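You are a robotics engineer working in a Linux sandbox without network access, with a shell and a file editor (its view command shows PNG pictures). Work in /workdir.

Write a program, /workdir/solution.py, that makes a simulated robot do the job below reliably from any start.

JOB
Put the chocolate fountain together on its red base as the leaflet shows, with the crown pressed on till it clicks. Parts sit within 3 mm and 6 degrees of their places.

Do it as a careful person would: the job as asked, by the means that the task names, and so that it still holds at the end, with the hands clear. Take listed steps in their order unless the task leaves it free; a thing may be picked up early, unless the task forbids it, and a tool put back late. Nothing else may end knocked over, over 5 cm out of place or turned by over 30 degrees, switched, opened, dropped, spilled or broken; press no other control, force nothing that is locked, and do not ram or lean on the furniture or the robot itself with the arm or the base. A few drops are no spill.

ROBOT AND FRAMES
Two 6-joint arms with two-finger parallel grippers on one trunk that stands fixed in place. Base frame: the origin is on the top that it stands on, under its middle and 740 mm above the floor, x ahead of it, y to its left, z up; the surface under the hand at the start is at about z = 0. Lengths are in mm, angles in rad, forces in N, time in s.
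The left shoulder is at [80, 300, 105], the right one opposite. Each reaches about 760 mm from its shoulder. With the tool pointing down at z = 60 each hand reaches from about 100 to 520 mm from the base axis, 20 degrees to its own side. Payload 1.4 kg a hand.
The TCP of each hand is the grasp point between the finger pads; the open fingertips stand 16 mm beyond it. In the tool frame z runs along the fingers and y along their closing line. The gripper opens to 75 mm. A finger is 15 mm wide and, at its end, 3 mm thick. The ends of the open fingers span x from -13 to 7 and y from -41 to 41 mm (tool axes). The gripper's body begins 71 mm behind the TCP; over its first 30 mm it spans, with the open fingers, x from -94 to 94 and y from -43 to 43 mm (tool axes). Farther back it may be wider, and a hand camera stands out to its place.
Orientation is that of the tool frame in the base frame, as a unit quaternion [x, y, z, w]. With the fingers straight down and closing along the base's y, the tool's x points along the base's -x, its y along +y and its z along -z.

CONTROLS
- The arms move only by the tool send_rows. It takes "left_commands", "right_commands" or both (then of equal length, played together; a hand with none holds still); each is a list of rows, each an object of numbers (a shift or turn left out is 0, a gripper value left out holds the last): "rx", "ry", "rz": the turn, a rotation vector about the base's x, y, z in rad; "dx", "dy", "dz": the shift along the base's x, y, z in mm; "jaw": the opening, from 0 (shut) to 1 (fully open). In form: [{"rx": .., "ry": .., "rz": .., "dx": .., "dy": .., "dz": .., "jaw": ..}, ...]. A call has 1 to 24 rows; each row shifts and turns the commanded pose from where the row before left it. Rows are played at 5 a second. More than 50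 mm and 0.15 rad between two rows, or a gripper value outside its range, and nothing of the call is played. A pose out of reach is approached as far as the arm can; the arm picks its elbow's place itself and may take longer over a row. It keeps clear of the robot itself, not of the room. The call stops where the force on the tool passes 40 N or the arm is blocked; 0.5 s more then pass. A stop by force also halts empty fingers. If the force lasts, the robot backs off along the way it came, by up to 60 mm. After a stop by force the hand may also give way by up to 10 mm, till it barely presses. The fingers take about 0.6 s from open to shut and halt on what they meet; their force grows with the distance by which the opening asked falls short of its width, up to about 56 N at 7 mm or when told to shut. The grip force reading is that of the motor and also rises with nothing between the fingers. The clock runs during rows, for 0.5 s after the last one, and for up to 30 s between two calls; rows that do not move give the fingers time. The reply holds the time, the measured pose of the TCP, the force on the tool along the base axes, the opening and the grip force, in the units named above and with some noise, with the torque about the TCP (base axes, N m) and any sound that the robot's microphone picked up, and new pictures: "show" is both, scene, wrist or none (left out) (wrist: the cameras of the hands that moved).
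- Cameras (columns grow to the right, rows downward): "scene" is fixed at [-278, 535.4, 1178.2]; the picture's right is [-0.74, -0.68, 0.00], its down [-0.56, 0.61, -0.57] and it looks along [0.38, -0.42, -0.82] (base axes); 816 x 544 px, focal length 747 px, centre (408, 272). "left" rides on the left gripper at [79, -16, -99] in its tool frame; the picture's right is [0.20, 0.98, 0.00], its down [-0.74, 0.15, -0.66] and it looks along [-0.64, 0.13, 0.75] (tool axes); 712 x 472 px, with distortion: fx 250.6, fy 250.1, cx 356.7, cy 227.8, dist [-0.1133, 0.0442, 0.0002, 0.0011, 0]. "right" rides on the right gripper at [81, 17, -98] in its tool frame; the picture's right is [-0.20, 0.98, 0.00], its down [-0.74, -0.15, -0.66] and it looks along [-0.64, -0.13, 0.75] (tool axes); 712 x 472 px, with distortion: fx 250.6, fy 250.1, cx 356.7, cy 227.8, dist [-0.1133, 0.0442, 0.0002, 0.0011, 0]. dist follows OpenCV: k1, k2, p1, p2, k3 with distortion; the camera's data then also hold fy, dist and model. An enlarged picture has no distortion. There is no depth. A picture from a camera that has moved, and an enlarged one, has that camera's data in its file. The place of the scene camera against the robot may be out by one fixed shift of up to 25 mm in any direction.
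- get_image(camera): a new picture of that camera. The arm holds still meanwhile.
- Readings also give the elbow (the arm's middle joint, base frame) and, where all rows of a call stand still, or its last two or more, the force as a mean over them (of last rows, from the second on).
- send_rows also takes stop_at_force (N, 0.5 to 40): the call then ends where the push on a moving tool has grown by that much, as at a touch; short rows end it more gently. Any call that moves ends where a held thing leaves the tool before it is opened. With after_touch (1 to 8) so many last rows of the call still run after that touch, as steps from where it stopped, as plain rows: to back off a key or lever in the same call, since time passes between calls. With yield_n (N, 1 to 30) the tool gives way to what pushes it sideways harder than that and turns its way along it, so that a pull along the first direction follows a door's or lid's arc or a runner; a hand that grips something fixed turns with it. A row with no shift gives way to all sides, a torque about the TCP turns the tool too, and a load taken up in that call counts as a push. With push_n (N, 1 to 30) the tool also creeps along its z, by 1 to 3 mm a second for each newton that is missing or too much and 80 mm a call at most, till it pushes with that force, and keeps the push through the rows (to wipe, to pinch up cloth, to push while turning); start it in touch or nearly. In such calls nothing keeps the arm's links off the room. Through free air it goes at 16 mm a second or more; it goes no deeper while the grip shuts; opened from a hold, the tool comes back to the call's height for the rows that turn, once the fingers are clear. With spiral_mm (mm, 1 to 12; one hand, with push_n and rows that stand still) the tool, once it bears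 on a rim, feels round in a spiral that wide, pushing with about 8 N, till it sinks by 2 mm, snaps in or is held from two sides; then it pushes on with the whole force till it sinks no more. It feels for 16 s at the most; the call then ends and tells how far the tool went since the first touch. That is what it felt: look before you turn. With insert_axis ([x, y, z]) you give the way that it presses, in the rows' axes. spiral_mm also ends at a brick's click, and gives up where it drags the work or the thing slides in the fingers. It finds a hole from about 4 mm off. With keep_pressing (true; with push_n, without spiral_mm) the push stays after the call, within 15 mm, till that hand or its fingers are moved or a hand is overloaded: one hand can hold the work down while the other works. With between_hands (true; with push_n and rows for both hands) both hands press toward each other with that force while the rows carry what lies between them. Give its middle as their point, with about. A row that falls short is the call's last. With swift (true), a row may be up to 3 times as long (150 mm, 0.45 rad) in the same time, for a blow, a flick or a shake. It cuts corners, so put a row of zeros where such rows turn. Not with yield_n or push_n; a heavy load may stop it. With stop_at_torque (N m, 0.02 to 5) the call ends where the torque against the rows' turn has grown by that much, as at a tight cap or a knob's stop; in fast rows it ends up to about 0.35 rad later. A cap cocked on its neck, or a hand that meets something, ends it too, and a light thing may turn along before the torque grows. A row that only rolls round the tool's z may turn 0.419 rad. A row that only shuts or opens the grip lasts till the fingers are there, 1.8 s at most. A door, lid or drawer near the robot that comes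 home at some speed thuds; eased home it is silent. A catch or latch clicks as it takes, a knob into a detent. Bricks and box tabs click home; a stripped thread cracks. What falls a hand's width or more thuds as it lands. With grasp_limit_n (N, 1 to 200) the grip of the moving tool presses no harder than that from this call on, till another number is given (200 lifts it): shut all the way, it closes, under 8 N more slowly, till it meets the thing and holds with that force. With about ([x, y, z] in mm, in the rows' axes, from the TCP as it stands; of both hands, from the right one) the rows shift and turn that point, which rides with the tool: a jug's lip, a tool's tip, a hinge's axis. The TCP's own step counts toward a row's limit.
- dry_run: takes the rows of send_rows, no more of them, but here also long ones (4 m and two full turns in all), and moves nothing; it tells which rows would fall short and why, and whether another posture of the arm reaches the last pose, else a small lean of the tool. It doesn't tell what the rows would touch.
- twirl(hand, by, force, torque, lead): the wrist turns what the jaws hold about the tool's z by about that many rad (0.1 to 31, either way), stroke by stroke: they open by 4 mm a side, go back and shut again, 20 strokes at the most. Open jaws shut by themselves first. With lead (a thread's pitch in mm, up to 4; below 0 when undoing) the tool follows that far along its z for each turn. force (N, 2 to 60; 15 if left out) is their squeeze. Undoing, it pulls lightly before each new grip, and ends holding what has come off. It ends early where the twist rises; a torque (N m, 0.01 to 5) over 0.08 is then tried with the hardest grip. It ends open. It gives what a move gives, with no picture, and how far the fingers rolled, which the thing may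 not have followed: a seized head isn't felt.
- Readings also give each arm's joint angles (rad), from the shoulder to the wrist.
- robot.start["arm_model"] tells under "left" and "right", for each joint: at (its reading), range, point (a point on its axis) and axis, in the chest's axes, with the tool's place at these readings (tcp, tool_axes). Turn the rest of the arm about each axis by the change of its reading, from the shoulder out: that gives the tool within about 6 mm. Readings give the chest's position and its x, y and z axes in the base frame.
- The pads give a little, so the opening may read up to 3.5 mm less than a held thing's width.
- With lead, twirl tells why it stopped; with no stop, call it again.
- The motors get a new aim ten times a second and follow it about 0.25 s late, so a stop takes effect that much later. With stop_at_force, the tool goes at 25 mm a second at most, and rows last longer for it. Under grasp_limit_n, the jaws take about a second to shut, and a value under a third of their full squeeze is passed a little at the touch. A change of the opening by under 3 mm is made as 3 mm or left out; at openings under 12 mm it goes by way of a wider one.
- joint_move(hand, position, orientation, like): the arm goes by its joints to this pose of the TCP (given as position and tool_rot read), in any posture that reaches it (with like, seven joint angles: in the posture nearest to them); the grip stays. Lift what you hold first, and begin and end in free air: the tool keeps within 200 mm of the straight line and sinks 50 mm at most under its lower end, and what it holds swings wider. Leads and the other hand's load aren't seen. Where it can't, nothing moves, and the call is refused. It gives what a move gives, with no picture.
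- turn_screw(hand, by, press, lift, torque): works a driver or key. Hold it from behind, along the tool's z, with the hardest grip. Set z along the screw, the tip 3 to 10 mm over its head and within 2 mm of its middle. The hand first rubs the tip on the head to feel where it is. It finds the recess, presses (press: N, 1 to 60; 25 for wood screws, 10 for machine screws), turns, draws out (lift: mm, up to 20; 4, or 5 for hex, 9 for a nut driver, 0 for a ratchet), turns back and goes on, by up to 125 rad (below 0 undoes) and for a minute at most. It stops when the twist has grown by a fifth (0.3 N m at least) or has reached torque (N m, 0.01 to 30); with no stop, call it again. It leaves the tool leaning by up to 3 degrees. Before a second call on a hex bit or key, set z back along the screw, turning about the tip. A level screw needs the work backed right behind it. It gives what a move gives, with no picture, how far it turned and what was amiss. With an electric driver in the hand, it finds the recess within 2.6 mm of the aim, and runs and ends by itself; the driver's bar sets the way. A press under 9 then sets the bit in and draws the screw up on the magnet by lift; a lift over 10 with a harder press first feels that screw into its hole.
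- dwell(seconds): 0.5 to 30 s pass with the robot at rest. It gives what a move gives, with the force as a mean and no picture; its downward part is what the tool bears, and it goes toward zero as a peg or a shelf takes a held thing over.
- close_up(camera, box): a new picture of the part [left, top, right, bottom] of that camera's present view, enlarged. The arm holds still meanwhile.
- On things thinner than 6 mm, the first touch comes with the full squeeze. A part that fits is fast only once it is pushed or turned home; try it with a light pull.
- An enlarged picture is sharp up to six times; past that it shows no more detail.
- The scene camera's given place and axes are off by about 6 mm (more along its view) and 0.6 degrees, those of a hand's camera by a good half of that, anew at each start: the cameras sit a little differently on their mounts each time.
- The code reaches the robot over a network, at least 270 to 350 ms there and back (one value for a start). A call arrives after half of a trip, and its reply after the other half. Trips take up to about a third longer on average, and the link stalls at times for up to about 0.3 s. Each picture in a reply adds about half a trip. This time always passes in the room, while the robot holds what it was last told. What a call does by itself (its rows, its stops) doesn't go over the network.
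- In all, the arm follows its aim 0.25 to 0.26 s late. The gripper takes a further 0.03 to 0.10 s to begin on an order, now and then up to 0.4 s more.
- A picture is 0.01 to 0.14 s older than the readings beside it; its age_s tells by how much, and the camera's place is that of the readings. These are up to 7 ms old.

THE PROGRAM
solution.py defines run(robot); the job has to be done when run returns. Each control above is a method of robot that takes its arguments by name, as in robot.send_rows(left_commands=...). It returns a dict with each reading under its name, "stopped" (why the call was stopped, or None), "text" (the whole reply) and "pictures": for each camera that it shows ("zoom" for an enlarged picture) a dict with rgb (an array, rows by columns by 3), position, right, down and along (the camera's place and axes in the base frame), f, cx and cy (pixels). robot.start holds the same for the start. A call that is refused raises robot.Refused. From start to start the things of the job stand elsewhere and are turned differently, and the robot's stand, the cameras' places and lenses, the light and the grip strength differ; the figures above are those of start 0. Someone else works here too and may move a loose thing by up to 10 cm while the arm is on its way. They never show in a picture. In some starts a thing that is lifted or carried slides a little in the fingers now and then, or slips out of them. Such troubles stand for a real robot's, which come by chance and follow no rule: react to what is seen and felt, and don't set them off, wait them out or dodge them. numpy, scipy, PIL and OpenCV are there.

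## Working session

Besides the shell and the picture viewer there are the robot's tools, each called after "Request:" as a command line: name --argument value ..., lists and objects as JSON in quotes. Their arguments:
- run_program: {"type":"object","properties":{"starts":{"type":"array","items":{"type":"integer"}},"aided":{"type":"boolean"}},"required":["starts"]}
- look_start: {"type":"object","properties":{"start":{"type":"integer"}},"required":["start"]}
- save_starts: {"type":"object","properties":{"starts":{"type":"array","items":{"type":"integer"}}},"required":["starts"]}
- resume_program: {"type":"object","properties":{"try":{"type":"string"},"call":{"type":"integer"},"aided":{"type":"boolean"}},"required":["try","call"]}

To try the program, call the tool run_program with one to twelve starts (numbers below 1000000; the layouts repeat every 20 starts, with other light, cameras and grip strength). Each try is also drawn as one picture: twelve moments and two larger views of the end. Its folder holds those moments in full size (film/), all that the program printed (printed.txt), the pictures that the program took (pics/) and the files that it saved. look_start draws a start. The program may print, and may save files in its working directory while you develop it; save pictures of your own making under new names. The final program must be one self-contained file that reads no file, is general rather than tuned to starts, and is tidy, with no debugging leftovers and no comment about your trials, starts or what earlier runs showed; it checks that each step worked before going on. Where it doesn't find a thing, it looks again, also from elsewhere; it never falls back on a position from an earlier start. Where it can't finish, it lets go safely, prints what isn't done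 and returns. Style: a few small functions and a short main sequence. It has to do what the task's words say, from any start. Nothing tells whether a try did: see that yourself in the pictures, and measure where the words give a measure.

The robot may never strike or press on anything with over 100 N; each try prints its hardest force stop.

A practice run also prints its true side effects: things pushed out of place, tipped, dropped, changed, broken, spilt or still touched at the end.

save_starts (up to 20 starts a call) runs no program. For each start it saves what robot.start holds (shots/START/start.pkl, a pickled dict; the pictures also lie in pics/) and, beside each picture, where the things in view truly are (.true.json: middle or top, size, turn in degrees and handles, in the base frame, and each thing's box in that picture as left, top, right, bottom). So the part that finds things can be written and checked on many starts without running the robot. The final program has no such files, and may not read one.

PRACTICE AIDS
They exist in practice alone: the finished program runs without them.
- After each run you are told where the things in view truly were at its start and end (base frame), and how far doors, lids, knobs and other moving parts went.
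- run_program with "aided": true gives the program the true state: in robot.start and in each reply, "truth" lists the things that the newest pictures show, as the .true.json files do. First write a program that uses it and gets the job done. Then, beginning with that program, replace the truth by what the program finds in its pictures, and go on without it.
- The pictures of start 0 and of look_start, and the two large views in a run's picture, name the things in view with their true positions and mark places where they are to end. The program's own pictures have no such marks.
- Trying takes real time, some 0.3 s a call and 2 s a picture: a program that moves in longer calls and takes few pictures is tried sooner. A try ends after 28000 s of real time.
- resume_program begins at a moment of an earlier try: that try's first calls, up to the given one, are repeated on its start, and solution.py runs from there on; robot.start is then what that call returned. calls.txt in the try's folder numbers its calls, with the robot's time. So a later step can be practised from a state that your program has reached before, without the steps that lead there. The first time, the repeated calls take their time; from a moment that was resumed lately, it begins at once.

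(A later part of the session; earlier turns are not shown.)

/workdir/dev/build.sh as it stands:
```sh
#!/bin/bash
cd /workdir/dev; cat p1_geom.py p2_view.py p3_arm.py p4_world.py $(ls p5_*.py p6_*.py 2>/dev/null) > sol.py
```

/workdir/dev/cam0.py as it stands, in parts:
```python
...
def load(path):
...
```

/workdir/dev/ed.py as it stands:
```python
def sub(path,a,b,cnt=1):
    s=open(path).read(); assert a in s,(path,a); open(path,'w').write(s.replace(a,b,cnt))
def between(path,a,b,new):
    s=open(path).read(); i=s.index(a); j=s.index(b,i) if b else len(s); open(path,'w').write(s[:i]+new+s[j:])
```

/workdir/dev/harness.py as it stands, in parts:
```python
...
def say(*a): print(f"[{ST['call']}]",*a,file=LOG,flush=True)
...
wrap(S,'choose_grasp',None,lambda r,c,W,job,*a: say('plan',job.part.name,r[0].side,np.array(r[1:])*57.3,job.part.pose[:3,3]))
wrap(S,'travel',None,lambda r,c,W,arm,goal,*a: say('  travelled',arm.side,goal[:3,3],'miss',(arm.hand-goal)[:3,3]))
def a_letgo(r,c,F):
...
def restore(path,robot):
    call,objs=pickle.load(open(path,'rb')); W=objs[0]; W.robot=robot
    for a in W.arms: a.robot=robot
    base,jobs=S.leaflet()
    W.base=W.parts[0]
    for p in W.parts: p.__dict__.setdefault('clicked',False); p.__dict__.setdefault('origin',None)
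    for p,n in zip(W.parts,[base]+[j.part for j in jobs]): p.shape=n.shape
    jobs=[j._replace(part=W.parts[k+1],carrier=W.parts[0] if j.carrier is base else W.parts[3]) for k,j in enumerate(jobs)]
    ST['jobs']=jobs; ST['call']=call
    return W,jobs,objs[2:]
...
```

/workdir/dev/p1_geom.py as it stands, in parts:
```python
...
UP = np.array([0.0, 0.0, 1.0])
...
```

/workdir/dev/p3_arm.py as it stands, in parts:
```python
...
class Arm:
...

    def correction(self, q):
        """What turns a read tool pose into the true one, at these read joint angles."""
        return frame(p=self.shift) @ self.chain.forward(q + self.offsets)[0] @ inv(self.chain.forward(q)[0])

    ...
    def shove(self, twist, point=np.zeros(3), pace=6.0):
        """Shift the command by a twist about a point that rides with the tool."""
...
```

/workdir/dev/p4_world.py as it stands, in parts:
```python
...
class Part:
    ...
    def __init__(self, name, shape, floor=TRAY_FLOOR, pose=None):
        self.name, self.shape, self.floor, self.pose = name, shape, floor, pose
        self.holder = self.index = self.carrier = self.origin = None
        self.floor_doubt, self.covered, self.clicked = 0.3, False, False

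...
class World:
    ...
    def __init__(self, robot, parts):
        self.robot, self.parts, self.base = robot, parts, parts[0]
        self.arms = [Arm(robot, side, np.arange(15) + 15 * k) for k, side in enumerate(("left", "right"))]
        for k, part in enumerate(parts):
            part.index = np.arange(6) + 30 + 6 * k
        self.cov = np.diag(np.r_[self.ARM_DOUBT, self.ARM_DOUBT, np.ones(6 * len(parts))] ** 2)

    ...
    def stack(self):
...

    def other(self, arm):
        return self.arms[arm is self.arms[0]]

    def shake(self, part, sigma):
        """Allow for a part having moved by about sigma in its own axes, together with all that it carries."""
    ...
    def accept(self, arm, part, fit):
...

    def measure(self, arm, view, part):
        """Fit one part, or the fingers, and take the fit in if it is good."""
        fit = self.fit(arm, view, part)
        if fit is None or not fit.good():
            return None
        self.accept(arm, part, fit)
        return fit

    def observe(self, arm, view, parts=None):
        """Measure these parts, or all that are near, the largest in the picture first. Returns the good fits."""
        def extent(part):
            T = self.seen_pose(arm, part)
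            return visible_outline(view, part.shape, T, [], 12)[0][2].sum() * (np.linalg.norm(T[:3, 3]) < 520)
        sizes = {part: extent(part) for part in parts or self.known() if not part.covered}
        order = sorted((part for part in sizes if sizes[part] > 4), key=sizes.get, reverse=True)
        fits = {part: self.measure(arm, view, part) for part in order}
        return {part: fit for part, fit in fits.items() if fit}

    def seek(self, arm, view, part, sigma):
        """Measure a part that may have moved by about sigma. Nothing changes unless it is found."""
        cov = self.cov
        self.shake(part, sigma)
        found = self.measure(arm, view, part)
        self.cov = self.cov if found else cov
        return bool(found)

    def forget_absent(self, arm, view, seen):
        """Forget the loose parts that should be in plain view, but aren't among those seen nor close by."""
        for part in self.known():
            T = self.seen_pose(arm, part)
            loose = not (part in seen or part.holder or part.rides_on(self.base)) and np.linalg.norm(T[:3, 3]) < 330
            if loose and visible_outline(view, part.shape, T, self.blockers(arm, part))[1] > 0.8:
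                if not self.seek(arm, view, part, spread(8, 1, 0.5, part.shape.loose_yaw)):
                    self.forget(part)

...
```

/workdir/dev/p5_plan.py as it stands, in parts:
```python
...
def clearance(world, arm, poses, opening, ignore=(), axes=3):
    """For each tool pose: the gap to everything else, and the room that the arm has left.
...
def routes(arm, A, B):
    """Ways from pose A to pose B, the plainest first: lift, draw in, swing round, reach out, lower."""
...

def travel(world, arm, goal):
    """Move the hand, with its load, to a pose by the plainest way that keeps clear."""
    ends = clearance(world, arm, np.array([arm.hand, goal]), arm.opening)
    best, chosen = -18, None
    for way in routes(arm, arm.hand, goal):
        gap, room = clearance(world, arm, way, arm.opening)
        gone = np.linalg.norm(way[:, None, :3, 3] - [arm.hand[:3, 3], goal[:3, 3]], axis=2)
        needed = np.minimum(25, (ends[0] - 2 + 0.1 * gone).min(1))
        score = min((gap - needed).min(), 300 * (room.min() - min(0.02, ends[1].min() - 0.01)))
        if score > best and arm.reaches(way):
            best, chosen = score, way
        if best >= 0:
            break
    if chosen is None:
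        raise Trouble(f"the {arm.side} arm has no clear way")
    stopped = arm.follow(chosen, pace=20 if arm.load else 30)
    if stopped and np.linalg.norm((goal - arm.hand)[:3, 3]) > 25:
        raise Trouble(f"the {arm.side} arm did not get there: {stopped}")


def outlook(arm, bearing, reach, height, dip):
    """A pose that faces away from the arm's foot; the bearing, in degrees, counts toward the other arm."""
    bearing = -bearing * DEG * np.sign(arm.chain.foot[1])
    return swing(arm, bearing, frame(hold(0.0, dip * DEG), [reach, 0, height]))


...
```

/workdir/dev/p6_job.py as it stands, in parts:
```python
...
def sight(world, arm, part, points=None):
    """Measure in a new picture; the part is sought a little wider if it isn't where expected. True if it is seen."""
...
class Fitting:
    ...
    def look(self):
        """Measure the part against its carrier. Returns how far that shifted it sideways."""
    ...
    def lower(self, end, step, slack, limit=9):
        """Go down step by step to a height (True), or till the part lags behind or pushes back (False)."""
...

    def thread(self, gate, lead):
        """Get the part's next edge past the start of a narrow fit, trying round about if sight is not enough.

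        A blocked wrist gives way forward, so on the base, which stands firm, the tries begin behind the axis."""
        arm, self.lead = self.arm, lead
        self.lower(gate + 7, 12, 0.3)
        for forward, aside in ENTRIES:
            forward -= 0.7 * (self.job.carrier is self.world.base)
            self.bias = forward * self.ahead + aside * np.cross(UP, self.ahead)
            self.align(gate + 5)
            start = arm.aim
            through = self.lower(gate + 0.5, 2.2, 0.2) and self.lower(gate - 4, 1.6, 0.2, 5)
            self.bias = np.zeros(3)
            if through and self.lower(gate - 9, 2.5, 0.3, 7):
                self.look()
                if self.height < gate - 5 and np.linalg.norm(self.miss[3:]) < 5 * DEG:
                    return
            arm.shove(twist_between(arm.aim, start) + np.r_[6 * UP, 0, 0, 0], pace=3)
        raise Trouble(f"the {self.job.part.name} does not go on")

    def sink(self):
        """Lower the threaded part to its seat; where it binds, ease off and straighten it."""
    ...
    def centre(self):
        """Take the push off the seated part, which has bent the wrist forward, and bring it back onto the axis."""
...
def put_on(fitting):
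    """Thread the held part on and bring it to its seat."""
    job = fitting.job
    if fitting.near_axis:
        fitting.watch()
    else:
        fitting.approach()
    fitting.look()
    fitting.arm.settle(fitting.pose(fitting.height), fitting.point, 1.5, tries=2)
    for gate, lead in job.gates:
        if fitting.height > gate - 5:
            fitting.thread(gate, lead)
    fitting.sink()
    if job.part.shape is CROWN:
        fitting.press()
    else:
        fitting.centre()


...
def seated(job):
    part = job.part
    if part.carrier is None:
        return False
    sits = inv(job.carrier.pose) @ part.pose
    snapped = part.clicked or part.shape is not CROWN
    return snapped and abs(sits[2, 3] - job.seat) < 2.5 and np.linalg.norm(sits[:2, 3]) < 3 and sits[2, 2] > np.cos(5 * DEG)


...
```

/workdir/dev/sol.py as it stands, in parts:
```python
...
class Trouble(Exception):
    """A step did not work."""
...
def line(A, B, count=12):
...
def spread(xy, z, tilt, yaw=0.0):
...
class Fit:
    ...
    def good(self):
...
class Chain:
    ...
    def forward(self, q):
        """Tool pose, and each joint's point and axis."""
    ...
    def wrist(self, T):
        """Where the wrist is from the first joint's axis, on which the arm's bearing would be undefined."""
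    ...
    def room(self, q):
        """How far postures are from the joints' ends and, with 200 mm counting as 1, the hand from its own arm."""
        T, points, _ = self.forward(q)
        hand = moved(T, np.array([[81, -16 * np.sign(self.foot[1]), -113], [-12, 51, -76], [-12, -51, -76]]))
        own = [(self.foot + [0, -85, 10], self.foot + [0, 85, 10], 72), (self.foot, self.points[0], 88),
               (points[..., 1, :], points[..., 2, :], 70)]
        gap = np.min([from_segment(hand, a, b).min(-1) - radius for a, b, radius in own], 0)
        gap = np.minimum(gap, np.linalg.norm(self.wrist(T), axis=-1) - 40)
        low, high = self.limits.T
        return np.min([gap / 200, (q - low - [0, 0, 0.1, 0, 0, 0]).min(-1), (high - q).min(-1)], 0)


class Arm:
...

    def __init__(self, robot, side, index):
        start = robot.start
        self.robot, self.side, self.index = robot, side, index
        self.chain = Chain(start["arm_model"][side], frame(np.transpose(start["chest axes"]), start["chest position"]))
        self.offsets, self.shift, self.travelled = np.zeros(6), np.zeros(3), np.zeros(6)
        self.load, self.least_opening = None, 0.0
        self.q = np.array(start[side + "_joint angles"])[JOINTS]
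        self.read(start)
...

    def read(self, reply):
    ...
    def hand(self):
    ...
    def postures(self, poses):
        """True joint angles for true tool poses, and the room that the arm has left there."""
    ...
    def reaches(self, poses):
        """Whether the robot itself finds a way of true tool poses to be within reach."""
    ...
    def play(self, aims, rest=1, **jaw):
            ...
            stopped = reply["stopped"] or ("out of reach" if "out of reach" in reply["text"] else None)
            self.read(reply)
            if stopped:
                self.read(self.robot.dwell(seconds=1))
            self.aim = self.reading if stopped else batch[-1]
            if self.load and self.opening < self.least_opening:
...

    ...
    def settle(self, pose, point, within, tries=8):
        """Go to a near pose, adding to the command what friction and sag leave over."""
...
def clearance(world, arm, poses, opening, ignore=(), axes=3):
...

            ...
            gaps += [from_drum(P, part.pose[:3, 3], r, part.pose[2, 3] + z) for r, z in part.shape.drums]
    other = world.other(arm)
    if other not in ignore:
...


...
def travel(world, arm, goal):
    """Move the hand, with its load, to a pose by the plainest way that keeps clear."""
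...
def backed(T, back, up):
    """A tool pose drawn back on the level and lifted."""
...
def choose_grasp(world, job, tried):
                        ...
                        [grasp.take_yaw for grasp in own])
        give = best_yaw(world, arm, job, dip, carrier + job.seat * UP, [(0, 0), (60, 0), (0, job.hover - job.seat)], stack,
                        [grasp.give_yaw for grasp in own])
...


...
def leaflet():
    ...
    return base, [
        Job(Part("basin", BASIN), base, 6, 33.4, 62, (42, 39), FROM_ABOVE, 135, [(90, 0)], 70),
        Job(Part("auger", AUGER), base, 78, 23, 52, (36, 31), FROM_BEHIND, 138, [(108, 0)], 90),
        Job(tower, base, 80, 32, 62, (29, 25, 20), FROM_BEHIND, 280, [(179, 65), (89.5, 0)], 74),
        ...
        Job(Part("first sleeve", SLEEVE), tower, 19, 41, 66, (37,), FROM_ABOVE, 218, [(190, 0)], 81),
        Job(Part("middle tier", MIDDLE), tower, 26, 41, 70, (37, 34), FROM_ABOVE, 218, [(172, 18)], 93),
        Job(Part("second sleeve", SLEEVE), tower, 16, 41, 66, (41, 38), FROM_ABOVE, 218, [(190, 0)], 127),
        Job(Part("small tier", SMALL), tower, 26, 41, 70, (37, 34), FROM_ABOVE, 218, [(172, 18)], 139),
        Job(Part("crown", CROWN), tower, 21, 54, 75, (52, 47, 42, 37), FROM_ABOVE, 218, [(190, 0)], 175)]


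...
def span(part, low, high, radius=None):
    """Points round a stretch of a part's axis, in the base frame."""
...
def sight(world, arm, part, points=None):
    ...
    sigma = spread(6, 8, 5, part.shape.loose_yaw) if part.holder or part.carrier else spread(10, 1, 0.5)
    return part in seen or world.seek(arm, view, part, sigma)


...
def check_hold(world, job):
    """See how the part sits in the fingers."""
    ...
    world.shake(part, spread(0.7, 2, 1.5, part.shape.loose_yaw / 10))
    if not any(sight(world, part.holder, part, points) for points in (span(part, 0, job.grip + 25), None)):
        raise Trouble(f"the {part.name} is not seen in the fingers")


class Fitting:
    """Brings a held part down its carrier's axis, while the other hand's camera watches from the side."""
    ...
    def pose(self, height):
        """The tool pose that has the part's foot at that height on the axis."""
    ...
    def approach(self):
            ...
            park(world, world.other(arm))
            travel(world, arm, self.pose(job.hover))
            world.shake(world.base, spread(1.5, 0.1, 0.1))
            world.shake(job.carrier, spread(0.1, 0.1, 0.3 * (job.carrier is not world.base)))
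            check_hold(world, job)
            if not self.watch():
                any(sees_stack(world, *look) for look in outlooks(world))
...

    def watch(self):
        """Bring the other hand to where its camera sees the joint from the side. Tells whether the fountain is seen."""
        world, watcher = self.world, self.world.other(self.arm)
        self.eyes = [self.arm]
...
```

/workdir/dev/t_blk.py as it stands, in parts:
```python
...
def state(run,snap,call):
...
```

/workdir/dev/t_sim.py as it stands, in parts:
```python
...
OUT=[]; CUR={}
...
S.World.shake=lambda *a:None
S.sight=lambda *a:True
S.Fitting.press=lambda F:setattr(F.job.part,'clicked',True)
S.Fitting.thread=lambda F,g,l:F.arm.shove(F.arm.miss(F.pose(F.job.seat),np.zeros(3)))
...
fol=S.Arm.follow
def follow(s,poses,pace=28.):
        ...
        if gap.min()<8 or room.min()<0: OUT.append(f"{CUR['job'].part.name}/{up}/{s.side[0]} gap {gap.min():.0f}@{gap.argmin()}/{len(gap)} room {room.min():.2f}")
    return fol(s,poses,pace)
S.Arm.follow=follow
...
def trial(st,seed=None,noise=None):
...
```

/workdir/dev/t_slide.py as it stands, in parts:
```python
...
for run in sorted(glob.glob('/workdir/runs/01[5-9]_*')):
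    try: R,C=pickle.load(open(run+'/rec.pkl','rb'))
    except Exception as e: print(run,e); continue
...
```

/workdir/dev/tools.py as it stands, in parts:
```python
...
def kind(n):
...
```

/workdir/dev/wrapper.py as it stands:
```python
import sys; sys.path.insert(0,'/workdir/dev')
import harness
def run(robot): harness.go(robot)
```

```bash
cd /workdir/dev; python3 - <<'E'
import pickle, numpy as np
from t_blk import *
np.set_printoptions(precision=2,suppress=True,linewidth=220)
W,jobs,C=state('019_start415',5,349)
ch=W.arms[1].chain; print(ch.points,ch.axes,ch.rest)
for e in (0.03,0.1,0.2,0.3,0.4,0.5,0.6,0.7,0.8):
    T,P,A=ch.forward(np.array([0,0.3,e,1,1.5,0])); print(e,np.linalg.norm(P[3]-P[1]),np.linalg.norm(P[2]-P[1])+np.linalg.norm(P[3]-P[2]))
E
mkdir -p old/v6; cp p?_*.py sol.py old/v6/; (python3 t_sim.py "range(100,120)" n > /tmp/sim_old.txt 2>&1 &); sleep 1
```

```text
[[  60.2 -300.1   64.2]
 [  80.2 -300.   105.1]
 [ 191.1 -299.5  344.7]
 [ 441.9 -298.5  372. ]
 [ 488.1 -298.4  302. ]
 [ 452.1 -298.2  263.2]] [[ 0.    0.    1.  ]
 [-0.    1.    0.  ]
 [-0.    1.    0.  ]
 [-0.    1.    0.  ]
 [-1.   -0.   -0.09]
 [ 0.09  0.01 -1.  ]] [0.   0.43 1.27 1.35 1.56 0.01]
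0.03 513.4538727328386 516.3046810225565
0.1 515.0350517011665 516.3046810225565
0.2 516.1997959896543 516.3046810225565
0.3 516.0749774457292 516.3046810225563
0.4 514.6609085362378 516.3046810225565
0.5 511.96112923016085 516.3046810225563
0.6 507.9823983046606 516.3046810225565
0.7 502.73467675507345 516.3046810225565
0.8 496.2311033676186 516.3046810225565
```

```bash
cd /workdir/dev; python3 - <<'E'
from ed import *
# both arms are read at every reply
sub('p3_arm.py','''    def __init__(self, robot, side, index):
        start = robot.start
        self.robot, self.side, self.index = robot, side, index
''','''    def __init__(self, robot, side, index):
        start = robot.start
        self.robot, self.side, self.index, self.other = robot, side, index, None
''')
sub('p3_arm.py','''            self.read(reply)
            if stopped:
                self.read(self.robot.dwell(seconds=1))
''','''            for reply in [reply, self.robot.dwell(seconds=1)] if stopped else [reply]:
                self.read(reply)
                self.other.read(reply)
''')
sub('p3_arm.py','''        """How far postures are from the joints' ends and, with 200 mm counting as 1, the hand from its own arm."""''',
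'''        """How far postures are from the joints' ends and, with 200 mm counting as 1, from full stretch and self-contact."""''')
sub('p3_arm.py','''        gap = np.minimum(gap, np.linalg.norm(self.wrist(T), axis=-1) - 40)
        low, high = self.limits.T
        return np.min([gap / 200, (q - low - [0, 0, 0.1, 0, 0, 0]).min(-1), (high - q).min(-1)], 0)
''','''        upper, fore, whole = (np.linalg.norm(points[..., a, :] - points[..., b, :], axis=-1) for a, b in ((1, 2), (2, 3), (1, 3)))
        gap = np.min([gap, np.linalg.norm(self.wrist(T), axis=-1) - 40, 1.5 * (upper + fore - whole - 3)], 0)
        low, high = self.limits.T
        return np.min([gap / 200, (q - low).min(-1), (high - q).min(-1)], 0)
''')
sub('p4_world.py','''        for k, part in enumerate(parts):
            part.index''','''        self.arms[0].other, self.arms[1].other = self.arms[::-1]
        for k, part in enumerate(parts):
            part.index''')
sub('p4_world.py','''    def other(self, arm):
        return self.arms[arm is self.arms[0]]

''','')
import re
for f in ('p5_plan.py','p6_job.py'):
    s=open(f).read()
    s=s.replace('self.world.other(self.arm)','self.arm.other').replace('world.other(arm)','arm.other'); open(f,'w').write(s)
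    assert 'other(' not in s
# slides
between('p4_world.py','    def measure(self, arm, view, part):','    def observe(','''    def loose_fit(self, arm, view, part, sigma):
        """The fit of a part that may have moved by about sigma, and the covariance that goes with that.

        Seen in the other hand, it may as well be that hand's place which is wrong."""
        cov = self.cov
        self.shake(part, sigma)
        if part.holder is arm.other:
            self.cov[(part.holder.index[6:9],) * 2] += (sigma[:3] / 2) ** 2
        fit, loose, self.cov = self.fit(arm, view, part), self.cov, cov
        return fit, loose

    def measure(self, arm, view, part, sigma=None):
        """Fit one part, or the fingers, and take the fit in if it is good.

        A part that may have moved by about sigma counts as moved only if it fits clearly better so."""
        fit = self.fit(arm, view, part)
        fit = fit if fit and fit.good() else None
        if sigma is not None:
            wide, cov = self.loose_fit(arm, view, part, sigma)
            if wide and wide.good() and (fit is None or wide.quality > fit.quality + 0.07):
                fit, self.cov = wide, cov
        if fit:
            self.accept(arm, part, fit)
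        return fit

''')
sub('p4_world.py','''        fits = {part: self.measure(arm, view, part) for part in order}
''','''        slides = {part: spread(1, 15, 1.5, part.shape.loose_yaw) for part in order if part.holder}
        fits = {part: self.measure(arm, view, part, slides.get(part)) for part in order}
''')
between('p4_world.py','    def seek(self, arm, view, part, sigma):','    def forget_absent(','')
sub('p4_world.py','if not self.seek(arm, view, part, spread(8','if not self.measure(arm, view, part, spread(8')
sub('p6_job.py','return part in seen or world.seek(arm, view, part, sigma)','return part in seen or bool(world.measure(arm, view, part, sigma))')
sub('p6_job.py','(span(part, 0, job.grip + 25), None)','(span(part, -20, job.grip + 25), None)')
sub('p6_job.py','''            travel(world, arm, self.pose(job.hover))
            world.shake(world.base, spread(1.5, 0.1, 0.1))
            world.shake(job.carrier, spread(0.1, 0.1, 0.3 * (job.carrier is not world.base)))
            check_hold(world, job)
''','''            travel(world, arm, backed(self.pose(job.hover), job.standoff[0], 0))
            world.shake(world.base, spread(1.5, 0.1, 0.1))
            world.shake(job.carrier, spread(0.1, 0.1, 0.3 * (job.carrier is not world.base)))
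            check_hold(world, job)
            self.come_over()
''')
sub('p6_job.py','''    def watch(self):''','''    def come_over(self):
        """From just short of the carrier, bring the part to its full height and only then over the axis."""
        for back in (self.job.standoff[0], 0):
            goal = backed(self.pose(self.job.hover), back, 0)
            if not self.arm.reaches(line(self.arm.hand, goal)):
                raise Trouble(f"the {self.job.part.name} can't be lifted over the {self.job.carrier.name}")
            self.arm.settle(goal, self.point, 3, tries=3)

    def watch(self):''')
sub('p6_job.py','FROM_ABOVE, 135,','FROM_ABOVE, 142,')
sub('p6_job.py','FROM_BEHIND, 138,','FROM_BEHIND, 155,')
sub('p5_plan.py','''[(0, 0), (60, 0), (0, job.hover - job.seat)], stack,''','''[(0, 0), (60, 0), (0, job.hover - job.seat)], stack,''')
E
bash build.sh; cat /tmp/sim_old.txt; grep -n "seek\|W.other\|\.other(" *.py | grep -v "^sol.py" | head
```

```text
0 -48 6s rows 1264 l42/-7 r36/32 r29/46 r33/22 r37/-12 r37/-25 r41/-24 l37/38 l47/53 | 
1 -58 6s rows 1258 l42/-28 r36/30 r29/44 r33/30 r37/-13 r37/-38 r41/-25 l37/35 l47/49 | 
2 208 18s rows 900 l42/27 r36/30 l29/-8 l29/-8 l29/-8 l29/-8 l29/-8 l29/-8 l33/-45 l33/-25 l33/-45 l33/-55 l33/-125 l33/-45 l37/-82 l37/-102 l37/-82 l37/-102 l37/-82 l37/-82 l37/-45 l41/-56 l37/44 l52/56 | tower !the left arm has no clear way; tower FAIL at [381.  46.]; large tier !the left arm has no clear way; large tier FAIL at [ 266. -144.]; first sleeve !the left arm has no clear way; first sleeve FAIL at [ 381. -106.]
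3 -55 6s rows 1270 l42/-20 r36/31 r29/44 r33/23 r37/-12 r37/-28 r41/-24 l37/41 l42/48 | 
4 -47 5s rows 1247 l42/-21 r36/22 r29/46 r33/24 r37/-11 r37/-26 r41/-23 l37/41 l47/54 | 
5 154 7s rows 1384 l42/36 r36/34 l29/-4 r33/-13 l37/-86 l37/-40 l41/-59 l37/38 l52/52 | 
6 -48 6s rows 1286 l42/-12 r36/22 r29/45 r33/24 r37/-11 r37/-16 r41/-23 l37/40 l47/56 | 
7 142 7s rows 1341 l42/30 r36/32 r29/41 r33/64 l37/-86 l37/-41 l41/-60 l37/38 l52/52 | 
8 100 5s rows 1247 l42/7 r36/25 r29/45 r33/-18 l37/-76 r37/42 r41/2 l37/41 l52/41 | 
9 -45 7s rows 1265 l42/-25 r36/23 r29/46 r33/35 r37/-11 r37/55 r41/-23 l37/38 l47/53 | 
10 -49 7s rows 1271 l42/3 r36/22 r29/45 r33/33 r37/-11 r37/-26 r41/-23 l37/35 l47/53 | 
11 -53 6s rows 1256 l42/-30 r36/31 r29/45 r33/32 r37/-12 r37/-27 r41/-24 l37/34 l47/47 | 
t_route.py:14:o=W.other(arm); print(o.hand[:3,3], arm.hand[:3,3],goal[:3,3])
t_side.py:14:        F=Fitting(W,j,arm,dip,y1); arm.reading=F.pose(j.hover); arm.q=arm.chain.solve(arm.reading)[0]; o=W.other(arm)
```

```bash
cd /workdir/dev; python3 - <<'E'
from ed import *
sub('t_sim.py','''    return fol(s,poses,pace)''','''    if name=='travel' and up=='approach':
        h=CUR['F'].pose(CUR['job'].hover); P=s.chain.forward(s.postures(h[None])[0][0]-s.offsets)[1]; sl=np.linalg.norm(P[2]-P[1])+np.linalg.norm(P[3]-P[2])-np.linalg.norm(P[3]-P[1])
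        if sl<11: OUT.append(f"{CUR['job'].part.name} slack {sl:.0f}")
    return fol(s,poses,pace)
ap=S.Fitting.approach
def approach(F): CUR['F']=F; return ap(F)
S.Fitting.approach=approach''')
E
python3 t_sim.py "range(100,120)" n > /tmp/sim_new.txt 2>&1; tail -8 /tmp/sim_old.txt | cut -c1-400; echo; cut -c1-500 /tmp/sim_new.txt
```

```text
12 -46 7s rows 1297 l42/-4 r36/33 r29/47 r33/-58 r37/-11 r37/-34 r41/-24 l37/41 l47/56 | 
13 202 8s rows 1439 l42/28 r36/29 l29/-8 l33/-45 l37/-81 l37/-45 l41/-56 l37/45 l52/56 | 
14 -49 8s rows 1265 l42/-40 r36/22 r29/46 r33/32 r37/-12 r37/-25 r41/-24 l37/35 l47/48 | 
15 92 6s rows 1184 l42/22 r36/25 r29/45 r33/-29 r37/53 r37/43 r41/1 l37/39 l52/21 | 
16 -49 8s rows 1260 l42/-23 r36/22 r29/46 r33/32 r37/-12 r37/55 r41/-24 l37/41 l47/56 | 
17 153 8s rows 1374 l42/29 r36/34 r29/43 r33/-13 l37/-86 l37/-40 l41/-59 l37/45 l47/58 | auger next SIDE
18 151 7s rows 1342 l42/37 r36/34 r29/43 r33/67 l37/-86 l37/-41 l41/-60 l37/38 l47/52 | 
19 -42 9s rows 1285 l42/-25 r36/33 r29/47 r33/-56 r37/-11 r37/-33 r41/-23 l37/39 l47/53 | 

0 -48 8s rows 1259 l42/-7 r36/32 r29/46 r33/22 r37/-12 r37/-25 r41/-24 l37/38 l47/53 | 
1 -58 8s rows 1256 l42/-28 r36/30 r29/44 r33/30 r37/-13 r37/-38 r41/-25 l37/35 l42/49 | 
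2 208 23s rows 916 l42/27 r36/30 l29/-8 l29/-8 l29/-8 l29/-8 l29/-8 l29/-8 l33/-45 l33/-25 l33/-45 l33/-55 l33/-125 l33/-45 l37/-82 l37/-102 l37/-82 l37/-102 l37/-82 l37/-82 l37/-45 l41/-56 l37/44 l52/56 | tower !the left arm has no clear way; tower FAIL at [381.  46.]; large tier !the left arm has no clear way; large tier FAIL at [ 266. -144.]; first sleeve !the left arm has no clear way; first sleeve FAIL at [ 381. -106.]
3 -55 7s rows 1256 l42/-20 r36/31 r29/44 r33/23 r37/-12 r37/-28 r41/-24 l37/41 l42/48 | 
4 -47 6s rows 1246 l42/-21 r36/22 r29/46 r33/24 r37/-11 r37/-26 r41/-23 l37/41 l47/54 | 
5 154 10s rows 1502 l42/36 r36/34 l29/-4 r25/43 r33/-13 l37/-86 l37/-40 l41/-59 l37/38 l52/52 | tower !the left arm has no clear way
6 -48 6s rows 1271 l42/-12 r36/22 r29/45 r33/24 r37/-11 r37/-16 r41/-23 l37/40 l42/56 | 
7 142 8s rows 1394 l42/30 r36/32 l29/-5 r33/64 l37/-86 l37/-41 l41/-60 l37/38 l52/52 | 
8 100 6s rows 1256 l42/7 r36/25 r29/45 r33/-18 l37/-76 r37/42 r38/2 l37/41 l52/41 | 
9 -45 7s rows 1245 l42/-25 r36/23 r29/46 r33/35 r37/-11 r37/55 r41/-23 l37/38 l47/53 | 
10 -49 7s rows 1254 l42/3 r36/22 r29/45 r33/33 r37/-11 r37/-26 r41/-23 l37/35 l47/53 | 
11 -53 7s rows 1255 l42/-30 r36/31 r29/45 r33/32 r37/-12 r37/-27 r41/-24 l37/34 l47/47 | 
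12 -46 7s rows 1295 l42/-4 r36/33 r29/47 r33/-58 r37/-11 r37/-34 r41/-24 l37/41 l47/56 | 
13 202 15s rows 1591 l42/28 r36/29 l29/-8 l29/-8 l29/-8 l29/-8 l29/-8 l29/-8 l33/-45 l37/-81 l37/-45 l41/-56 l37/45 l52/56 | tower !the left arm has no clear way; tower FAIL at [389.  39.]
14 -49 7s rows 1262 l42/-40 r36/22 r29/46 r33/32 r37/-12 r37/-25 r41/-24 l37/35 l47/48 | 
15 92 5s rows 1172 l42/22 r36/25 r29/45 r33/-29 r37/53 r37/43 r41/1 l37/39 l52/21 | 
16 -49 7s rows 1256 l42/-23 r36/22 r29/46 r33/32 r37/-12 r37/55 r41/-24 l37/41 l47/56 | 
17 153 9s rows 1496 l42/29 r36/34 l29/-4 r25/43 r33/-13 l37/-86 l37/-40 l41/-59 l37/45 l47/58 | auger next SIDE; tower !the left arm has no clear way
18 151 8s rows 1483 l42/37 r36/34 l29/-5 r25/43 r33/67 l37/-86 l37/-41 l41/-60 l37/38 l47/52 | tower !the left arm has no clear way
19 -42 6s rows 1284 l42/-25 r36/33 r29/47 r33/-56 r37/-11 r37/-33 r41/-23 l37/39 l47/53 | 
```

```bash
cd /workdir/dev; python3 - <<'E'
from ed import *
sub('p5_plan.py','''def travel(world, arm, goal):
    """Move the hand, with its load, to a pose by the plainest way that keeps clear."""''','''def travel(world, arm, goal, short=0):
    """Move the hand, with its load, to a pose by the plainest way that keeps clear; it may stop so far short of it."""''')
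sub('p5_plan.py','''    stopped = arm.follow(chosen, pace=20 if arm.load else 30)
    if stopped and np.linalg.norm((goal - arm.hand)[:3, 3]) > 25:''','''    chosen = chosen[:max(1, (np.linalg.norm((chosen - goal)[:, :3, 3], axis=1) >= short - 0.1).sum())]
    stopped = arm.follow(chosen, pace=20 if arm.load else 30)
    if stopped and np.linalg.norm((chosen[-1] - arm.hand)[:3, 3]) > 25:''')
sub('p6_job.py','travel(world, arm, backed(self.pose(job.hover), job.standoff[0], 0))','travel(world, arm, self.pose(job.hover), short=job.standoff[0])')
between('p6_job.py','    def come_over(self):','    def watch(self):','''    def come_over(self):
        """From just short of the carrier, bring the part to its full height and only then over the axis."""
        arm, over = self.arm, self.pose(self.job.hover)
        for goal in (backed(arm.hand, 0, max((over - arm.hand)[2, 3], 0)), over):
            if not arm.reaches(line(arm.hand, goal)):
                raise Trouble(f"the {self.job.part.name} can't be lifted over the {self.job.carrier.name}")
            arm.settle(goal, self.point, 3, tries=3)

''')
E
bash build.sh; cat > t_way.py <<'E'
import t_sim, sys; from t_sim import *
np.set_printoptions(precision=2,suppress=True,linewidth=200)
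tv=S.travel; n=[0]
def travel(W,arm,goal,**k):
    try: return tv(W,arm,goal,**k)
    except Trouble:
        n[0]+=1
        if n[0]<=int(sys.argv[2]):
            ends=clearance(W,arm,np.array([arm.hand,goal]),arm.opening)
            print(sys._getframe(1).f_code.co_name,arm.side,arm.hand[:3,3],goal[:3,3],ends,'other',arm.other.hand[:3,3])
            for way in routes(arm,arm.hand,goal):
                g,r=clearance(W,arm,way,arm.opening); print('  gap %.0f@%d/%d'%(g.min(),g.argmin(),len(g)),way[g.argmin()][:3,3],'room %.3f@%d'%(r.min(),r.argmin()),way[r.argmin()][:3,3])
        raise
S.travel=travel
st=int(sys.argv[1]); trial(st%20,None,st)
E
python3 t_way.py 102 1 | cut -c1-300
```

```text
take left [207.38 305.07 192.99] [298.19  57.87 108.44] (array([54.14, 17.31]), array([0.14, 0.65])) other [ 240.21 -426.19  290.  ]
  gap -27@17/27 [299.49 163.64 136.62] room 0.116@8 [265.38 249.39 164.8 ]
  gap -18@16/28 [276.1  179.97 137.71] room 0.062@10 [261.51 234.13 157.22]
  gap -30@20/31 [326.77 160.06 140.15] room 0.240@0 [227.79 305.77 192.99]
  gap -27@13/30 [238.66 218.22 145.64] room -0.046@11 [237.13 232.71 152.41]
  gap -27@17/30 [299.49 163.64 177.66] room 0.187@7 [259.88 257.2  186.18]
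  gap -15@19/35 [299.49 163.64 230.  ] room -0.037@1 [207.38 305.07 230.  ]
  gap 9@19/39 [294.62 184.85 275.  ] room -0.525@3 [207.38 305.07 275.  ]
  gap 17@42/43 [298.19  57.87 108.44] room -1.035@5 [207.38 305.07 310.  ]
  gap -18@16/31 [276.1  179.97 177.96] room 0.149@8 [253.93 250.02 185.03]
  gap -20@21/34 [323.6  149.91 177.66] room 0.240@0 [227.79 305.77 192.99]
  gap 1@14/32 [239.04 206.08 178.62] room 0.072@10 [236.52 236.54 182.45]
  gap 17@44/45 [298.19  57.87 108.44] room -2.712@6 [207.38 305.07 345.  ]
  gap -16@17/35 [275.61 183.46 230.  ] room -0.037@1 [207.38 305.07 230.  ]
  gap -17@14/38 [338.49 238.42 230.  ] room -0.037@1 [207.38 305.07 230.  ]
  gap 17@36/37 [298.19  57.87 108.44] room -0.037@1 [207.38 305.07 230.  ]
  gap 8@19/39 [275.61 183.46 275.  ] room -0.525@3 [207.38 305.07 275.  ]
  gap 16@16/42 [338.49 238.42 275.  ] room -0.405@3 [207.38 305.07 265.  ]
  gap 17@40/41 [298.19  57.87 108.44] room -0.525@3 [207.38 305.07 275.  ]
  gap 17@42/43 [298.19  57.87 108.44] room -1.035@5 [207.38 305.07 310.  ]
  gap 17@43/44 [298.19  57.87 108.44] room -0.405@3 [207.38 305.07 265.  ]
  gap 17@44/45 [298.19  57.87 108.44] room -1.035@5 [207.38 305.07 310.  ]
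  gap 17@44/45 [298.19  57.87 108.44] room -2.712@6 [207.38 305.07 345.  ]
  gap 17@45/46 [298.19  57.87 108.44] room -0.405@3 [207.38 305.07 265.  ]
  gap 17@46/47 [298.19  57.87 108.44] room -2.712@6 [207.38 305.07 345.  ]
2 208 18s rows 906 l42/27 r36/30 l29/-8 l29/-8 l29/-8 l29/-8 l29/-8 l29/-8 l33/-45 l33/-25 l33/-45 l33/-55 l33/-125 l33/-45 l37/-82 l37/-102 l37/-82 l37/-102 l37/-82 l37/-82 l37/-45 l41/-56 l37/44 l52/56 | tower !the left arm has no clear way; tower FAIL at [381.  46.]; large tier !the left arm has 
```

```bash
cd /workdir/dev; python3 - <<'E'
from ed import *
between('p5_plan.py','def travel(world, arm, goal, short=0):','def outlook(','''def extended(world, arm, begun, goal):
    """A way that has been begun, carried on to a pose by the plainest route that keeps clear; None if there is none."""
    ends = np.array([begun[-1], goal])
    end_gap, end_room = clearance(world, arm, ends, arm.opening)
    best, chosen = -18, None
    for way in routes(arm, *ends):
        gap, room = clearance(world, arm, way, arm.opening)
        gone = np.linalg.norm(way[:, None, :3, 3] - ends[:, :3, 3], axis=2)
        needed = np.minimum(25, (end_gap - 2 + 0.1 * gone).min(1))
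        score = min((gap - needed).min(), 300 * (room.min() - min(0.02, end_room.min() - 0.01)))
        if score > best and arm.reaches(np.array([*begun[1:], *way])):
            best, chosen = score, [*begun, *way]
        if best >= 0:
            break
    return chosen


def travel(world, arm, goal, short=0):
    """Move the hand, with its load, to a pose or till so far short of it; by a detour if there is no direct way."""
    way = extended(world, arm, [arm.hand], goal)
    for bearing in (-35, 0, 35) if way is None else []:
        detour = None if way else extended(world, arm, [arm.hand], outlook(arm, bearing, 270, 300, 40))
        way = way or detour and extended(world, arm, detour, goal)
    if not way:
        raise Trouble(f"the {arm.side} arm has no clear way")
    while len(way) > 2 and np.linalg.norm((way[-1] - goal)[:3, 3]) < short:
        way.pop()
    stopped = arm.follow(np.array(way[1:]), pace=20 if arm.load else 30)
    if stopped and np.linalg.norm((way[-1] - arm.hand)[:3, 3]) > 25:
        raise Trouble(f"the {arm.side} arm did not get there: {stopped}")


''')
between('p5_plan.py','    way = extended(world, arm, [arm.hand], goal)','    while len(way) > 2','''    way = extended(world, arm, [arm.hand], goal)
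    detours = (extended(world, arm, [arm.hand], outlook(arm, bearing, 270, 300, 40)) for bearing in (-35, 0, 35))
    way = way or next(filter(None, (extended(world, arm, detour, goal) for detour in detours if detour)), None)
    if way is None:
        raise Trouble(f"the {arm.side} arm has no clear way")
''')
sub('harness.py',"lambda r,c,W,arm,goal,*a: say('  travelled'","lambda r,c,W,arm,goal,*a,**k: say('  travelled'")
E
bash build.sh; (python3 t_sim.py "range(100,110)" n > /tmp/sim_a.txt 2>&1 &);  python3 t_sim.py "range(110,120)" n > /tmp/sim_b.txt 2>&1; sleep 15; cat /tmp/sim_a.txt /tmp/sim_b.txt | cut -c1-400
```

```text
0 -48 8s rows 1258 l42/-7 r36/32 r29/46 r33/22 r37/-12 r37/-25 r41/-24 l37/38 l47/53 | 
1 -58 8s rows 1257 l42/-28 r36/30 r29/44 r33/30 r37/-13 r37/-38 r41/-25 l37/35 l42/49 | 
2 208 9s rows 1477 l42/27 r36/30 l29/-8 l33/-45 l37/-82 l37/-45 l41/-56 l37/44 l52/56 | 
3 -55 7s rows 1270 l42/-20 r36/31 r29/44 r33/23 r37/-12 r37/-28 r41/-24 l37/41 l42/48 | 
4 -47 6s rows 1249 l42/-21 r36/22 r29/46 r33/24 r37/-11 r37/-26 r41/-23 l37/41 l47/54 | 
5 154 9s rows 1403 l42/36 r36/34 l29/-4 r33/-13 l37/-86 l37/-40 l41/-59 l37/38 l52/52 | 
6 -48 8s rows 1291 l42/-12 r36/22 r29/45 r33/24 r37/-11 r37/-16 r41/-23 l37/40 l42/56 | 
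7 142 9s rows 1380 l42/30 r36/32 l29/-5 r33/64 l37/-86 l37/-41 l41/-60 l37/38 l52/52 | 
8 100 7s rows 1261 l42/7 r36/25 r29/45 r33/-18 l37/-76 r37/42 r38/2 l37/41 l52/41 | 
9 -45 8s rows 1265 l42/-25 r36/23 r29/46 r33/35 r37/-11 r37/55 r41/-23 l37/38 l47/53 | 
10 -49 8s rows 1268 l42/3 r36/22 r29/45 r33/33 r37/-11 r37/-26 r41/-23 l37/35 l47/53 | 
11 -53 8s rows 1255 l42/-30 r36/31 r29/45 r33/32 r37/-12 r37/-27 r41/-24 l37/34 l47/47 | 
12 -46 8s rows 1295 l42/-4 r36/33 r29/47 r33/-58 r37/-11 r37/-34 r41/-24 l37/41 l47/56 | 
13 202 8s rows 1455 l42/28 r36/29 l29/-8 l33/-45 l37/-81 l37/-45 l41/-56 l37/45 l52/56 | 
14 -49 8s rows 1258 l42/-40 r36/22 r29/46 r33/32 r37/-12 r37/-25 r41/-24 l37/35 l47/48 | 
15 92 6s rows 1187 l42/22 r36/25 r29/45 r33/-29 r37/53 r37/43 r41/1 l37/39 l52/21 | 
16 -49 8s rows 1255 l42/-23 r36/22 r29/46 r33/32 r37/-12 r37/55 r41/-24 l37/41 l47/56 | 
17 153 11s rows 1397 l42/29 r36/34 l29/-4 r33/-13 l37/-86 l37/-40 l41/-59 l37/45 l47/58 | auger/watch/l gap -38@30/41 room 0.14
18 151 8s rows 1393 l42/37 r36/34 l29/-5 r33/67 l37/-86 l37/-41 l41/-60 l37/38 l47/52 | 
19 -42 8s rows 1288 l42/-25 r36/33 r29/47 r33/-56 r37/-11 r37/-33 r41/-23 l37/39 l47/53 | 
```

```bash
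cd /workdir/dev; python3 - <<'E'
from ed import *
between('p5_plan.py','def travel(world, arm, goal, short=0):','    if way is None:','''def ways(world, arm, goal):
    """The direct way to a pose, then ways by a place high up in the open; None for each that there isn't."""
    yield extended(world, arm, [arm.hand], goal)
    places = np.array([outlook(arm, bearing, 270, 300, 40) for bearing in (-35, 0, 35)])
    for place in places[clearance(world, arm, places, arm.opening)[0] > 25]:
        begun = extended(world, arm, [arm.hand], place)
        yield begun and extended(world, arm, begun, goal)


def travel(world, arm, goal, short=0):
    """Move the hand, with its load, to a pose or till so far short of it."""
    way = next(filter(None, ways(world, arm, goal)), None)
''')
# thread: ease off instead of going on blindly
sub('p6_job.py','''        self.lower(gate + 7, 12, 0.3)
        for forward''','''        if not self.descend(gate + 7, lambda: self.lower(gate + 7, 12, 0.3)):
            raise Trouble(f"something is in the way of the {self.job.part.name}")
        for forward''')
E
grep -n "def sink" -A 12 p6_job.py; grep -h "lowered ([0-9.]*, 12, 0.3) False" ../runs/01[5789]*/log.txt | cut -c1-160; grep -h "lowered ([0-9.]*, 12, 0.3) True" ../runs/01[5789]*/log.txt | wc -l
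```

```text
266:    def sink(self):
267-        """Lower the threaded part to its seat; where it binds, ease off and straighten it."""
268-        seat = self.job.seat
269-        for _ in range(4):
270-            if self.lower(seat + 8, 10, 0.6) and self.lower(seat, 3, 0.6, 6) or self.height < seat + 3:
271-                return
272-            self.arm.shove(np.r_[6 * UP, 0, 0, 0])
273-            self.look()
274-            self.arm.settle(self.pose(self.height), self.point, 0.8, tries=3)
275-
276-    def centre(self):
277-        """Take the push off the seated part, which has bent the wrist forward, and bring it back onto the axis."""
278-        self.arm.settle(self.pose(max(self.height, self.job.seat) + 1), self.point, 0.6, tries=4)
[351]   lowered (179, 12, 0.3) False h 197.2 off [-2.2  0.6] tilt [ 1.9 -0.5] lag [0. 0. 0.] F [ 0.1 -0.4 -0.1]
[575]   lowered (179, 12, 0.3) False h 185.5 off [-5.1 -1.1] tilt [2.6 1. ] lag [0. 0. 0.] F [-0.2  0.2  0.5]
[857]   lowered (197, 12, 0.3) False h 204.1 off [-1.9  0.7] tilt [ 0.8 -0.1] lag [0. 0. 0.] F [0.7 0.9 0.1]
[1078]   lowered (197, 12, 0.3) False h 204.2 off [-2.7 -0.5] tilt [1.  0.8] lag [0. 0. 0.] F [1.3 1.3 1.7]
[1348]   lowered (179, 12, 0.3) False h 202.7 off [-3. -1.] tilt [0.8 0.8] lag [0. 0. 0.] F [ 0.6  0.9 -1. ]
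[180]   lowered (186, 12, 0.3) False h 265.0 off [ 7.8 -1.5] tilt [-2.2  0. ] lag [-1.3 -0.7  3.9] F [-3.3  1.2  6.3]
458
```

```bash
cd /workdir/dev; python3 - <<'E'
import pickle, numpy as np, glob, collections
import sol as S
order=['base','basin','auger','tower','large tier','first sleeve','middle tier','second sleeve','small tier','crown']
Q=collections.defaultdict(list)
for run in sorted(glob.glob('../runs/01[789]_*')):
    if run.endswith('406') or run.endswith('215'): continue
    R,C=pickle.load(open(run+'/rec.pkl','rb')); kind={c[0]:c[1] for c in C}
    held={}
    for r in R:
        if r['held']: held.setdefault(r['pic'],r)
    best=collections.defaultdict(float)
    for r in R:
        h=held.get(r['pic']); f=r['fit']
        if not h or not f or not f.quality or r['held'] or np.linalg.norm(h['T0'][:3,3])<190: continue
        if r['name']==order[order.index(h['name'])-1] and f.share>0.3:
            z=(h['cam']@h['T0'])[2,3]
            Q[r['name'],kind[r['call']],('high' if z>240 else 'mid') if r['name']=='auger' else ''].append((f.quality,f.support))
for k in sorted(Q):
    a=np.array(Q[k]); print(k,len(a),'q',np.percentile(a[:,0],[0,2,10,50]).round(2),'n',np.percentile(a[:,1],[0,10,50]).round(0))
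E
```

```text
('auger', 'close_up', 'mid') 84 q [0.28 0.29 0.35 0.46] n [25. 30. 41.]
('auger', 'get_image', 'high') 34 q [0.23 0.24 0.27 0.32] n [17. 22. 27.]
('base', 'close_up', '') 125 q [0.49 0.53 0.58 0.7 ] n [ 91. 120. 160.]
('base', 'get_image', '') 34 q [0.41 0.43 0.45 0.52] n [51. 75. 91.]
('basin', 'close_up', '') 124 q [0.28 0.33 0.37 0.42] n [ 69. 134. 221.]
('basin', 'get_image', '') 34 q [0.35 0.35 0.36 0.41] n [ 68.  95. 137.]
('first sleeve', 'close_up', '') 57 q [0.4  0.41 0.43 0.52] n [38. 43. 58.]
('first sleeve', 'get_image', '') 34 q [0.13 0.16 0.21 0.32] n [ 4.  6. 10.]
('large tier', 'get_image', '') 31 q [0.33 0.35 0.37 0.46] n [26. 32. 39.]
('middle tier', 'close_up', '') 49 q [0.37 0.39 0.41 0.48] n [ 55.  59. 102.]
('middle tier', 'get_image', '') 34 q [0.33 0.33 0.36 0.44] n [29. 32. 41.]
('second sleeve', 'close_up', '') 137 q [0.44 0.46 0.5  0.58] n [51. 62. 85.]
('second sleeve', 'get_image', '') 34 q [0.29 0.29 0.33 0.42] n [ 8.  9. 12.]
('small tier', 'close_up', '') 137 q [0.09 0.34 0.41 0.55] n [ 31. 110. 172.]
('small tier', 'get_image', '') 34 q [0.25 0.29 0.33 0.41] n [23. 30. 36.]
('tower', 'close_up', '') 33 q [0.44 0.45 0.49 0.54] n [101. 105. 121.]
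('tower', 'get_image', '') 34 q [0.33 0.33 0.37 0.43] n [50. 53. 63.]
```

```bash
cd /workdir/dev; python3 - <<'E'
from ed import *
sub('p6_job.py','if not self.descend(gate + 7, lambda: self.lower(gate + 7, 12, 0.3)):','if not self.descend(gate + 7, 12, 0.3):')
between('p6_job.py','    def sink(self):','    def centre(self):','''    def sink(self):
        """Lower the threaded part to its seat."""
        if self.descend(self.job.seat + 8, 10, 0.6):
            self.descend(self.job.seat, 3, 0.6, 6)

''')
sub('p6_job.py','''    def thread(self, gate, lead):''','''    def descend(self, end, step, slack, limit=9):
        """Get down to about a height; where the part binds on the way, ease off, look, and straighten it."""
        for _ in range(4):
            if self.lower(end, step, slack, limit) or self.height < end + 3:
                return True
            self.arm.shove(np.r_[6 * UP, 0, 0, 0])
            self.look()
            self.arm.settle(self.pose(self.height), self.point, 0.8, tries=3)
        return False

    def check_below(self):
        """Make sure that the part put on last is still in its place."""
        below = self.world.stack()[-1]
        below.lost = not any(sight(self.world, eye, below, span(below, 0, below.shape.height)) for eye in self.eyes[::-1])
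        if below.lost:
            raise Trouble(f"the {below.name} is no longer seen in its place")

    def thread(self, gate, lead):''')
sub('p6_job.py','''        if fitting.height > gate - 5:
''','''        if fitting.height > gate - 5:
            fitting.check_below()
''')
sub('p6_job.py','''    if part.carrier is None:
        return False''','''    if part.carrier is None or part.lost:
        return False''')
sub('p4_world.py','self.floor_doubt, self.covered, self.clicked = 0.3, False, False','self.floor_doubt, self.covered, self.clicked, self.lost = 0.3, False, False, False')
sub('p3_arm.py','''            for reply in [reply, self.robot.dwell(seconds=1)] if stopped else [reply]:
                self.read(reply)
                self.other.read(reply)
''','''            self.read_both(reply)
            if stopped:
                self.read_both(self.robot.dwell(seconds=1))
''')
sub('p3_arm.py','''    def correction(self, q):''','''    def read_both(self, reply):
        """An arm goes on settling after its own call, so every reply counts for both."""
        self.read(reply)
        self.other.read(reply)

    def correction(self, q):''')
sub('harness.py',"""    for a in W.arms: a.robot=robot
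""","""    for a,o in zip(W.arms,W.arms[::-1]): a.robot=robot; a.other=o
""")
sub('harness.py',"p.__dict__.setdefault('clicked',False);","p.__dict__.setdefault('clicked',False); p.__dict__.setdefault('lost',False);")
sub('t_sim.py',"S.sight=lambda *a:True","S.sight=lambda *a:True\nS.Fitting.check_below=lambda F:None")
E
bash build.sh; (python3 t_sim.py "range(117,130)" n > /tmp/sim_a.txt 2>&1 &);  python3 t_sim.py "range(130,143)" n > /tmp/sim_b.txt 2>&1; sleep 10; cat /tmp/sim_a.txt /tmp/sim_b.txt | cut -c1-300; cp wrapper.py ../solution.py
```

```text
17 153 10s rows 1400 l42/29 r36/34 l29/-4 r33/-13 l37/-86 l37/-40 l41/-59 l37/45 l47/58 | auger next SIDE
18 151 8s rows 1393 l42/37 r36/34 l29/-5 r33/67 l37/-86 l37/-41 l41/-60 l37/38 l47/52 | 
19 -42 8s rows 1288 l42/-25 r36/33 r29/47 r33/-56 r37/-11 r37/-33 r41/-23 l37/39 l47/53 | 
0 -46 8s rows 1253 l42/-6 r36/33 r29/46 r33/33 r37/-11 r37/-34 r41/-23 l37/38 l47/54 | 
1 -52 8s rows 1272 l42/-27 r36/31 r29/45 r33/32 r37/-12 r37/-26 r41/-24 l37/36 l47/51 | crown slack 10
2 198 10s rows 1453 l42/27 r36/31 l29/-12 l33/-48 l37/-84 l37/-49 l41/-59 l37/45 l47/58 | 
3 -51 7s rows 1258 l42/-41 r36/22 r29/46 r33/21 r37/-12 r37/54 r41/-25 l37/33 l47/61 | 
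4 -52 8s rows 1287 l42/-22 r36/21 r29/45 r33/32 r37/-12 r37/-26 r41/-24 l37/41 l42/53 | 
5 139 10s rows 1344 l42/44 r36/34 r29/43 r33/66 l37/-78 l37/-44 l41/-62 l37/38 l47/44 | large tier next SIDE
6 -49 7s rows 1269 l42/-13 r36/22 r29/46 r33/33 r37/-12 r37/-26 r41/-24 l37/40 l47/57 | crown slack 8
7 142 10s rows 1416 l42/41 r36/34 l29/-7 r33/66 l37/-78 l37/-43 l41/-61 l37/40 l52/55 | auger next SIDE
8 93 8s rows 1198 l42/-14 r36/26 r29/46 r33/-39 r37/54 r37/64 r41/1 l37/42 l52/34 | 
9 -56 7s rows 1267 l42/-27 r36/31 r29/44 r33/21 r37/-13 r37/-28 r41/-25 l37/36 l47/50 | crown slack 9
10 -46 7s rows 1277 l42/-36 r36/23 r29/46 r33/-56 r37/-11 r37/55 r41/-23 l37/35 l47/54 | crown slack 9
11 -45 7s rows 1262 l42/-29 r36/23 r29/46 r33/14 r37/-11 r37/-24 r41/-23 l37/36 l47/49 | 
12 -49 8s rows 1289 l42/-23 r36/32 r29/45 r33/-57 r37/-11 r37/-36 r41/-23 l37/40 l42/54 | 
13 200 10s rows 1489 l42/30 l36/12 l29/-11 l33/-48 l37/-84 l37/-48 l41/-58 l37/47 l52/59 | 
14 -50 8s rows 1261 l42/-28 r36/22 r29/45 r33/24 r37/-11 r37/-27 r41/-23 l37/35 l42/47 | 
15 101 7s rows 1185 l42/-26 r36/27 r29/47 r33/-37 r37/45 r37/55 r41/2 l37/41 l52/24 | 
16 -56 9s rows 1297 l42/-23 r36/31 r29/44 r33/31 r37/-13 r37/-28 r41/-25 l37/39 l47/54 | crown slack 9
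17 147 10s rows 1428 l42/48 r36/34 l29/-6 r33/-14 l37/-77 l37/-42 l41/-60 l37/45 l47/59 | auger next SIDE
18 147 10s rows 1423 l42/47 r36/35 l29/-6 l33/-50 l37/-77 l37/-43 l41/-61 l37/39 l52/53 | auger next SIDE
19 -56 7s rows 1272 l42/-27 r36/31 r29/45 r33/20 r37/-13 r37/-27 r41/-25 l37/36 l47/49 | 
0 -42 6s rows 1254 l42/-6 r36/23 r29/47 r33/33 r37/-11 r37/57 r41/-23 l37/39 l47/55 | 
1 -42 8s rows 1246 l42/-6 r36/23 r29/47 r33/33 r37/-11 r37/57 r41/-23 l37/38 l47/54 | 
2 191 9s rows 1466 l42/24 r36/29 l29/-11 l33/-47 l37/-84 l37/-48 l41/-58 l37/43 l47/55 | 
```

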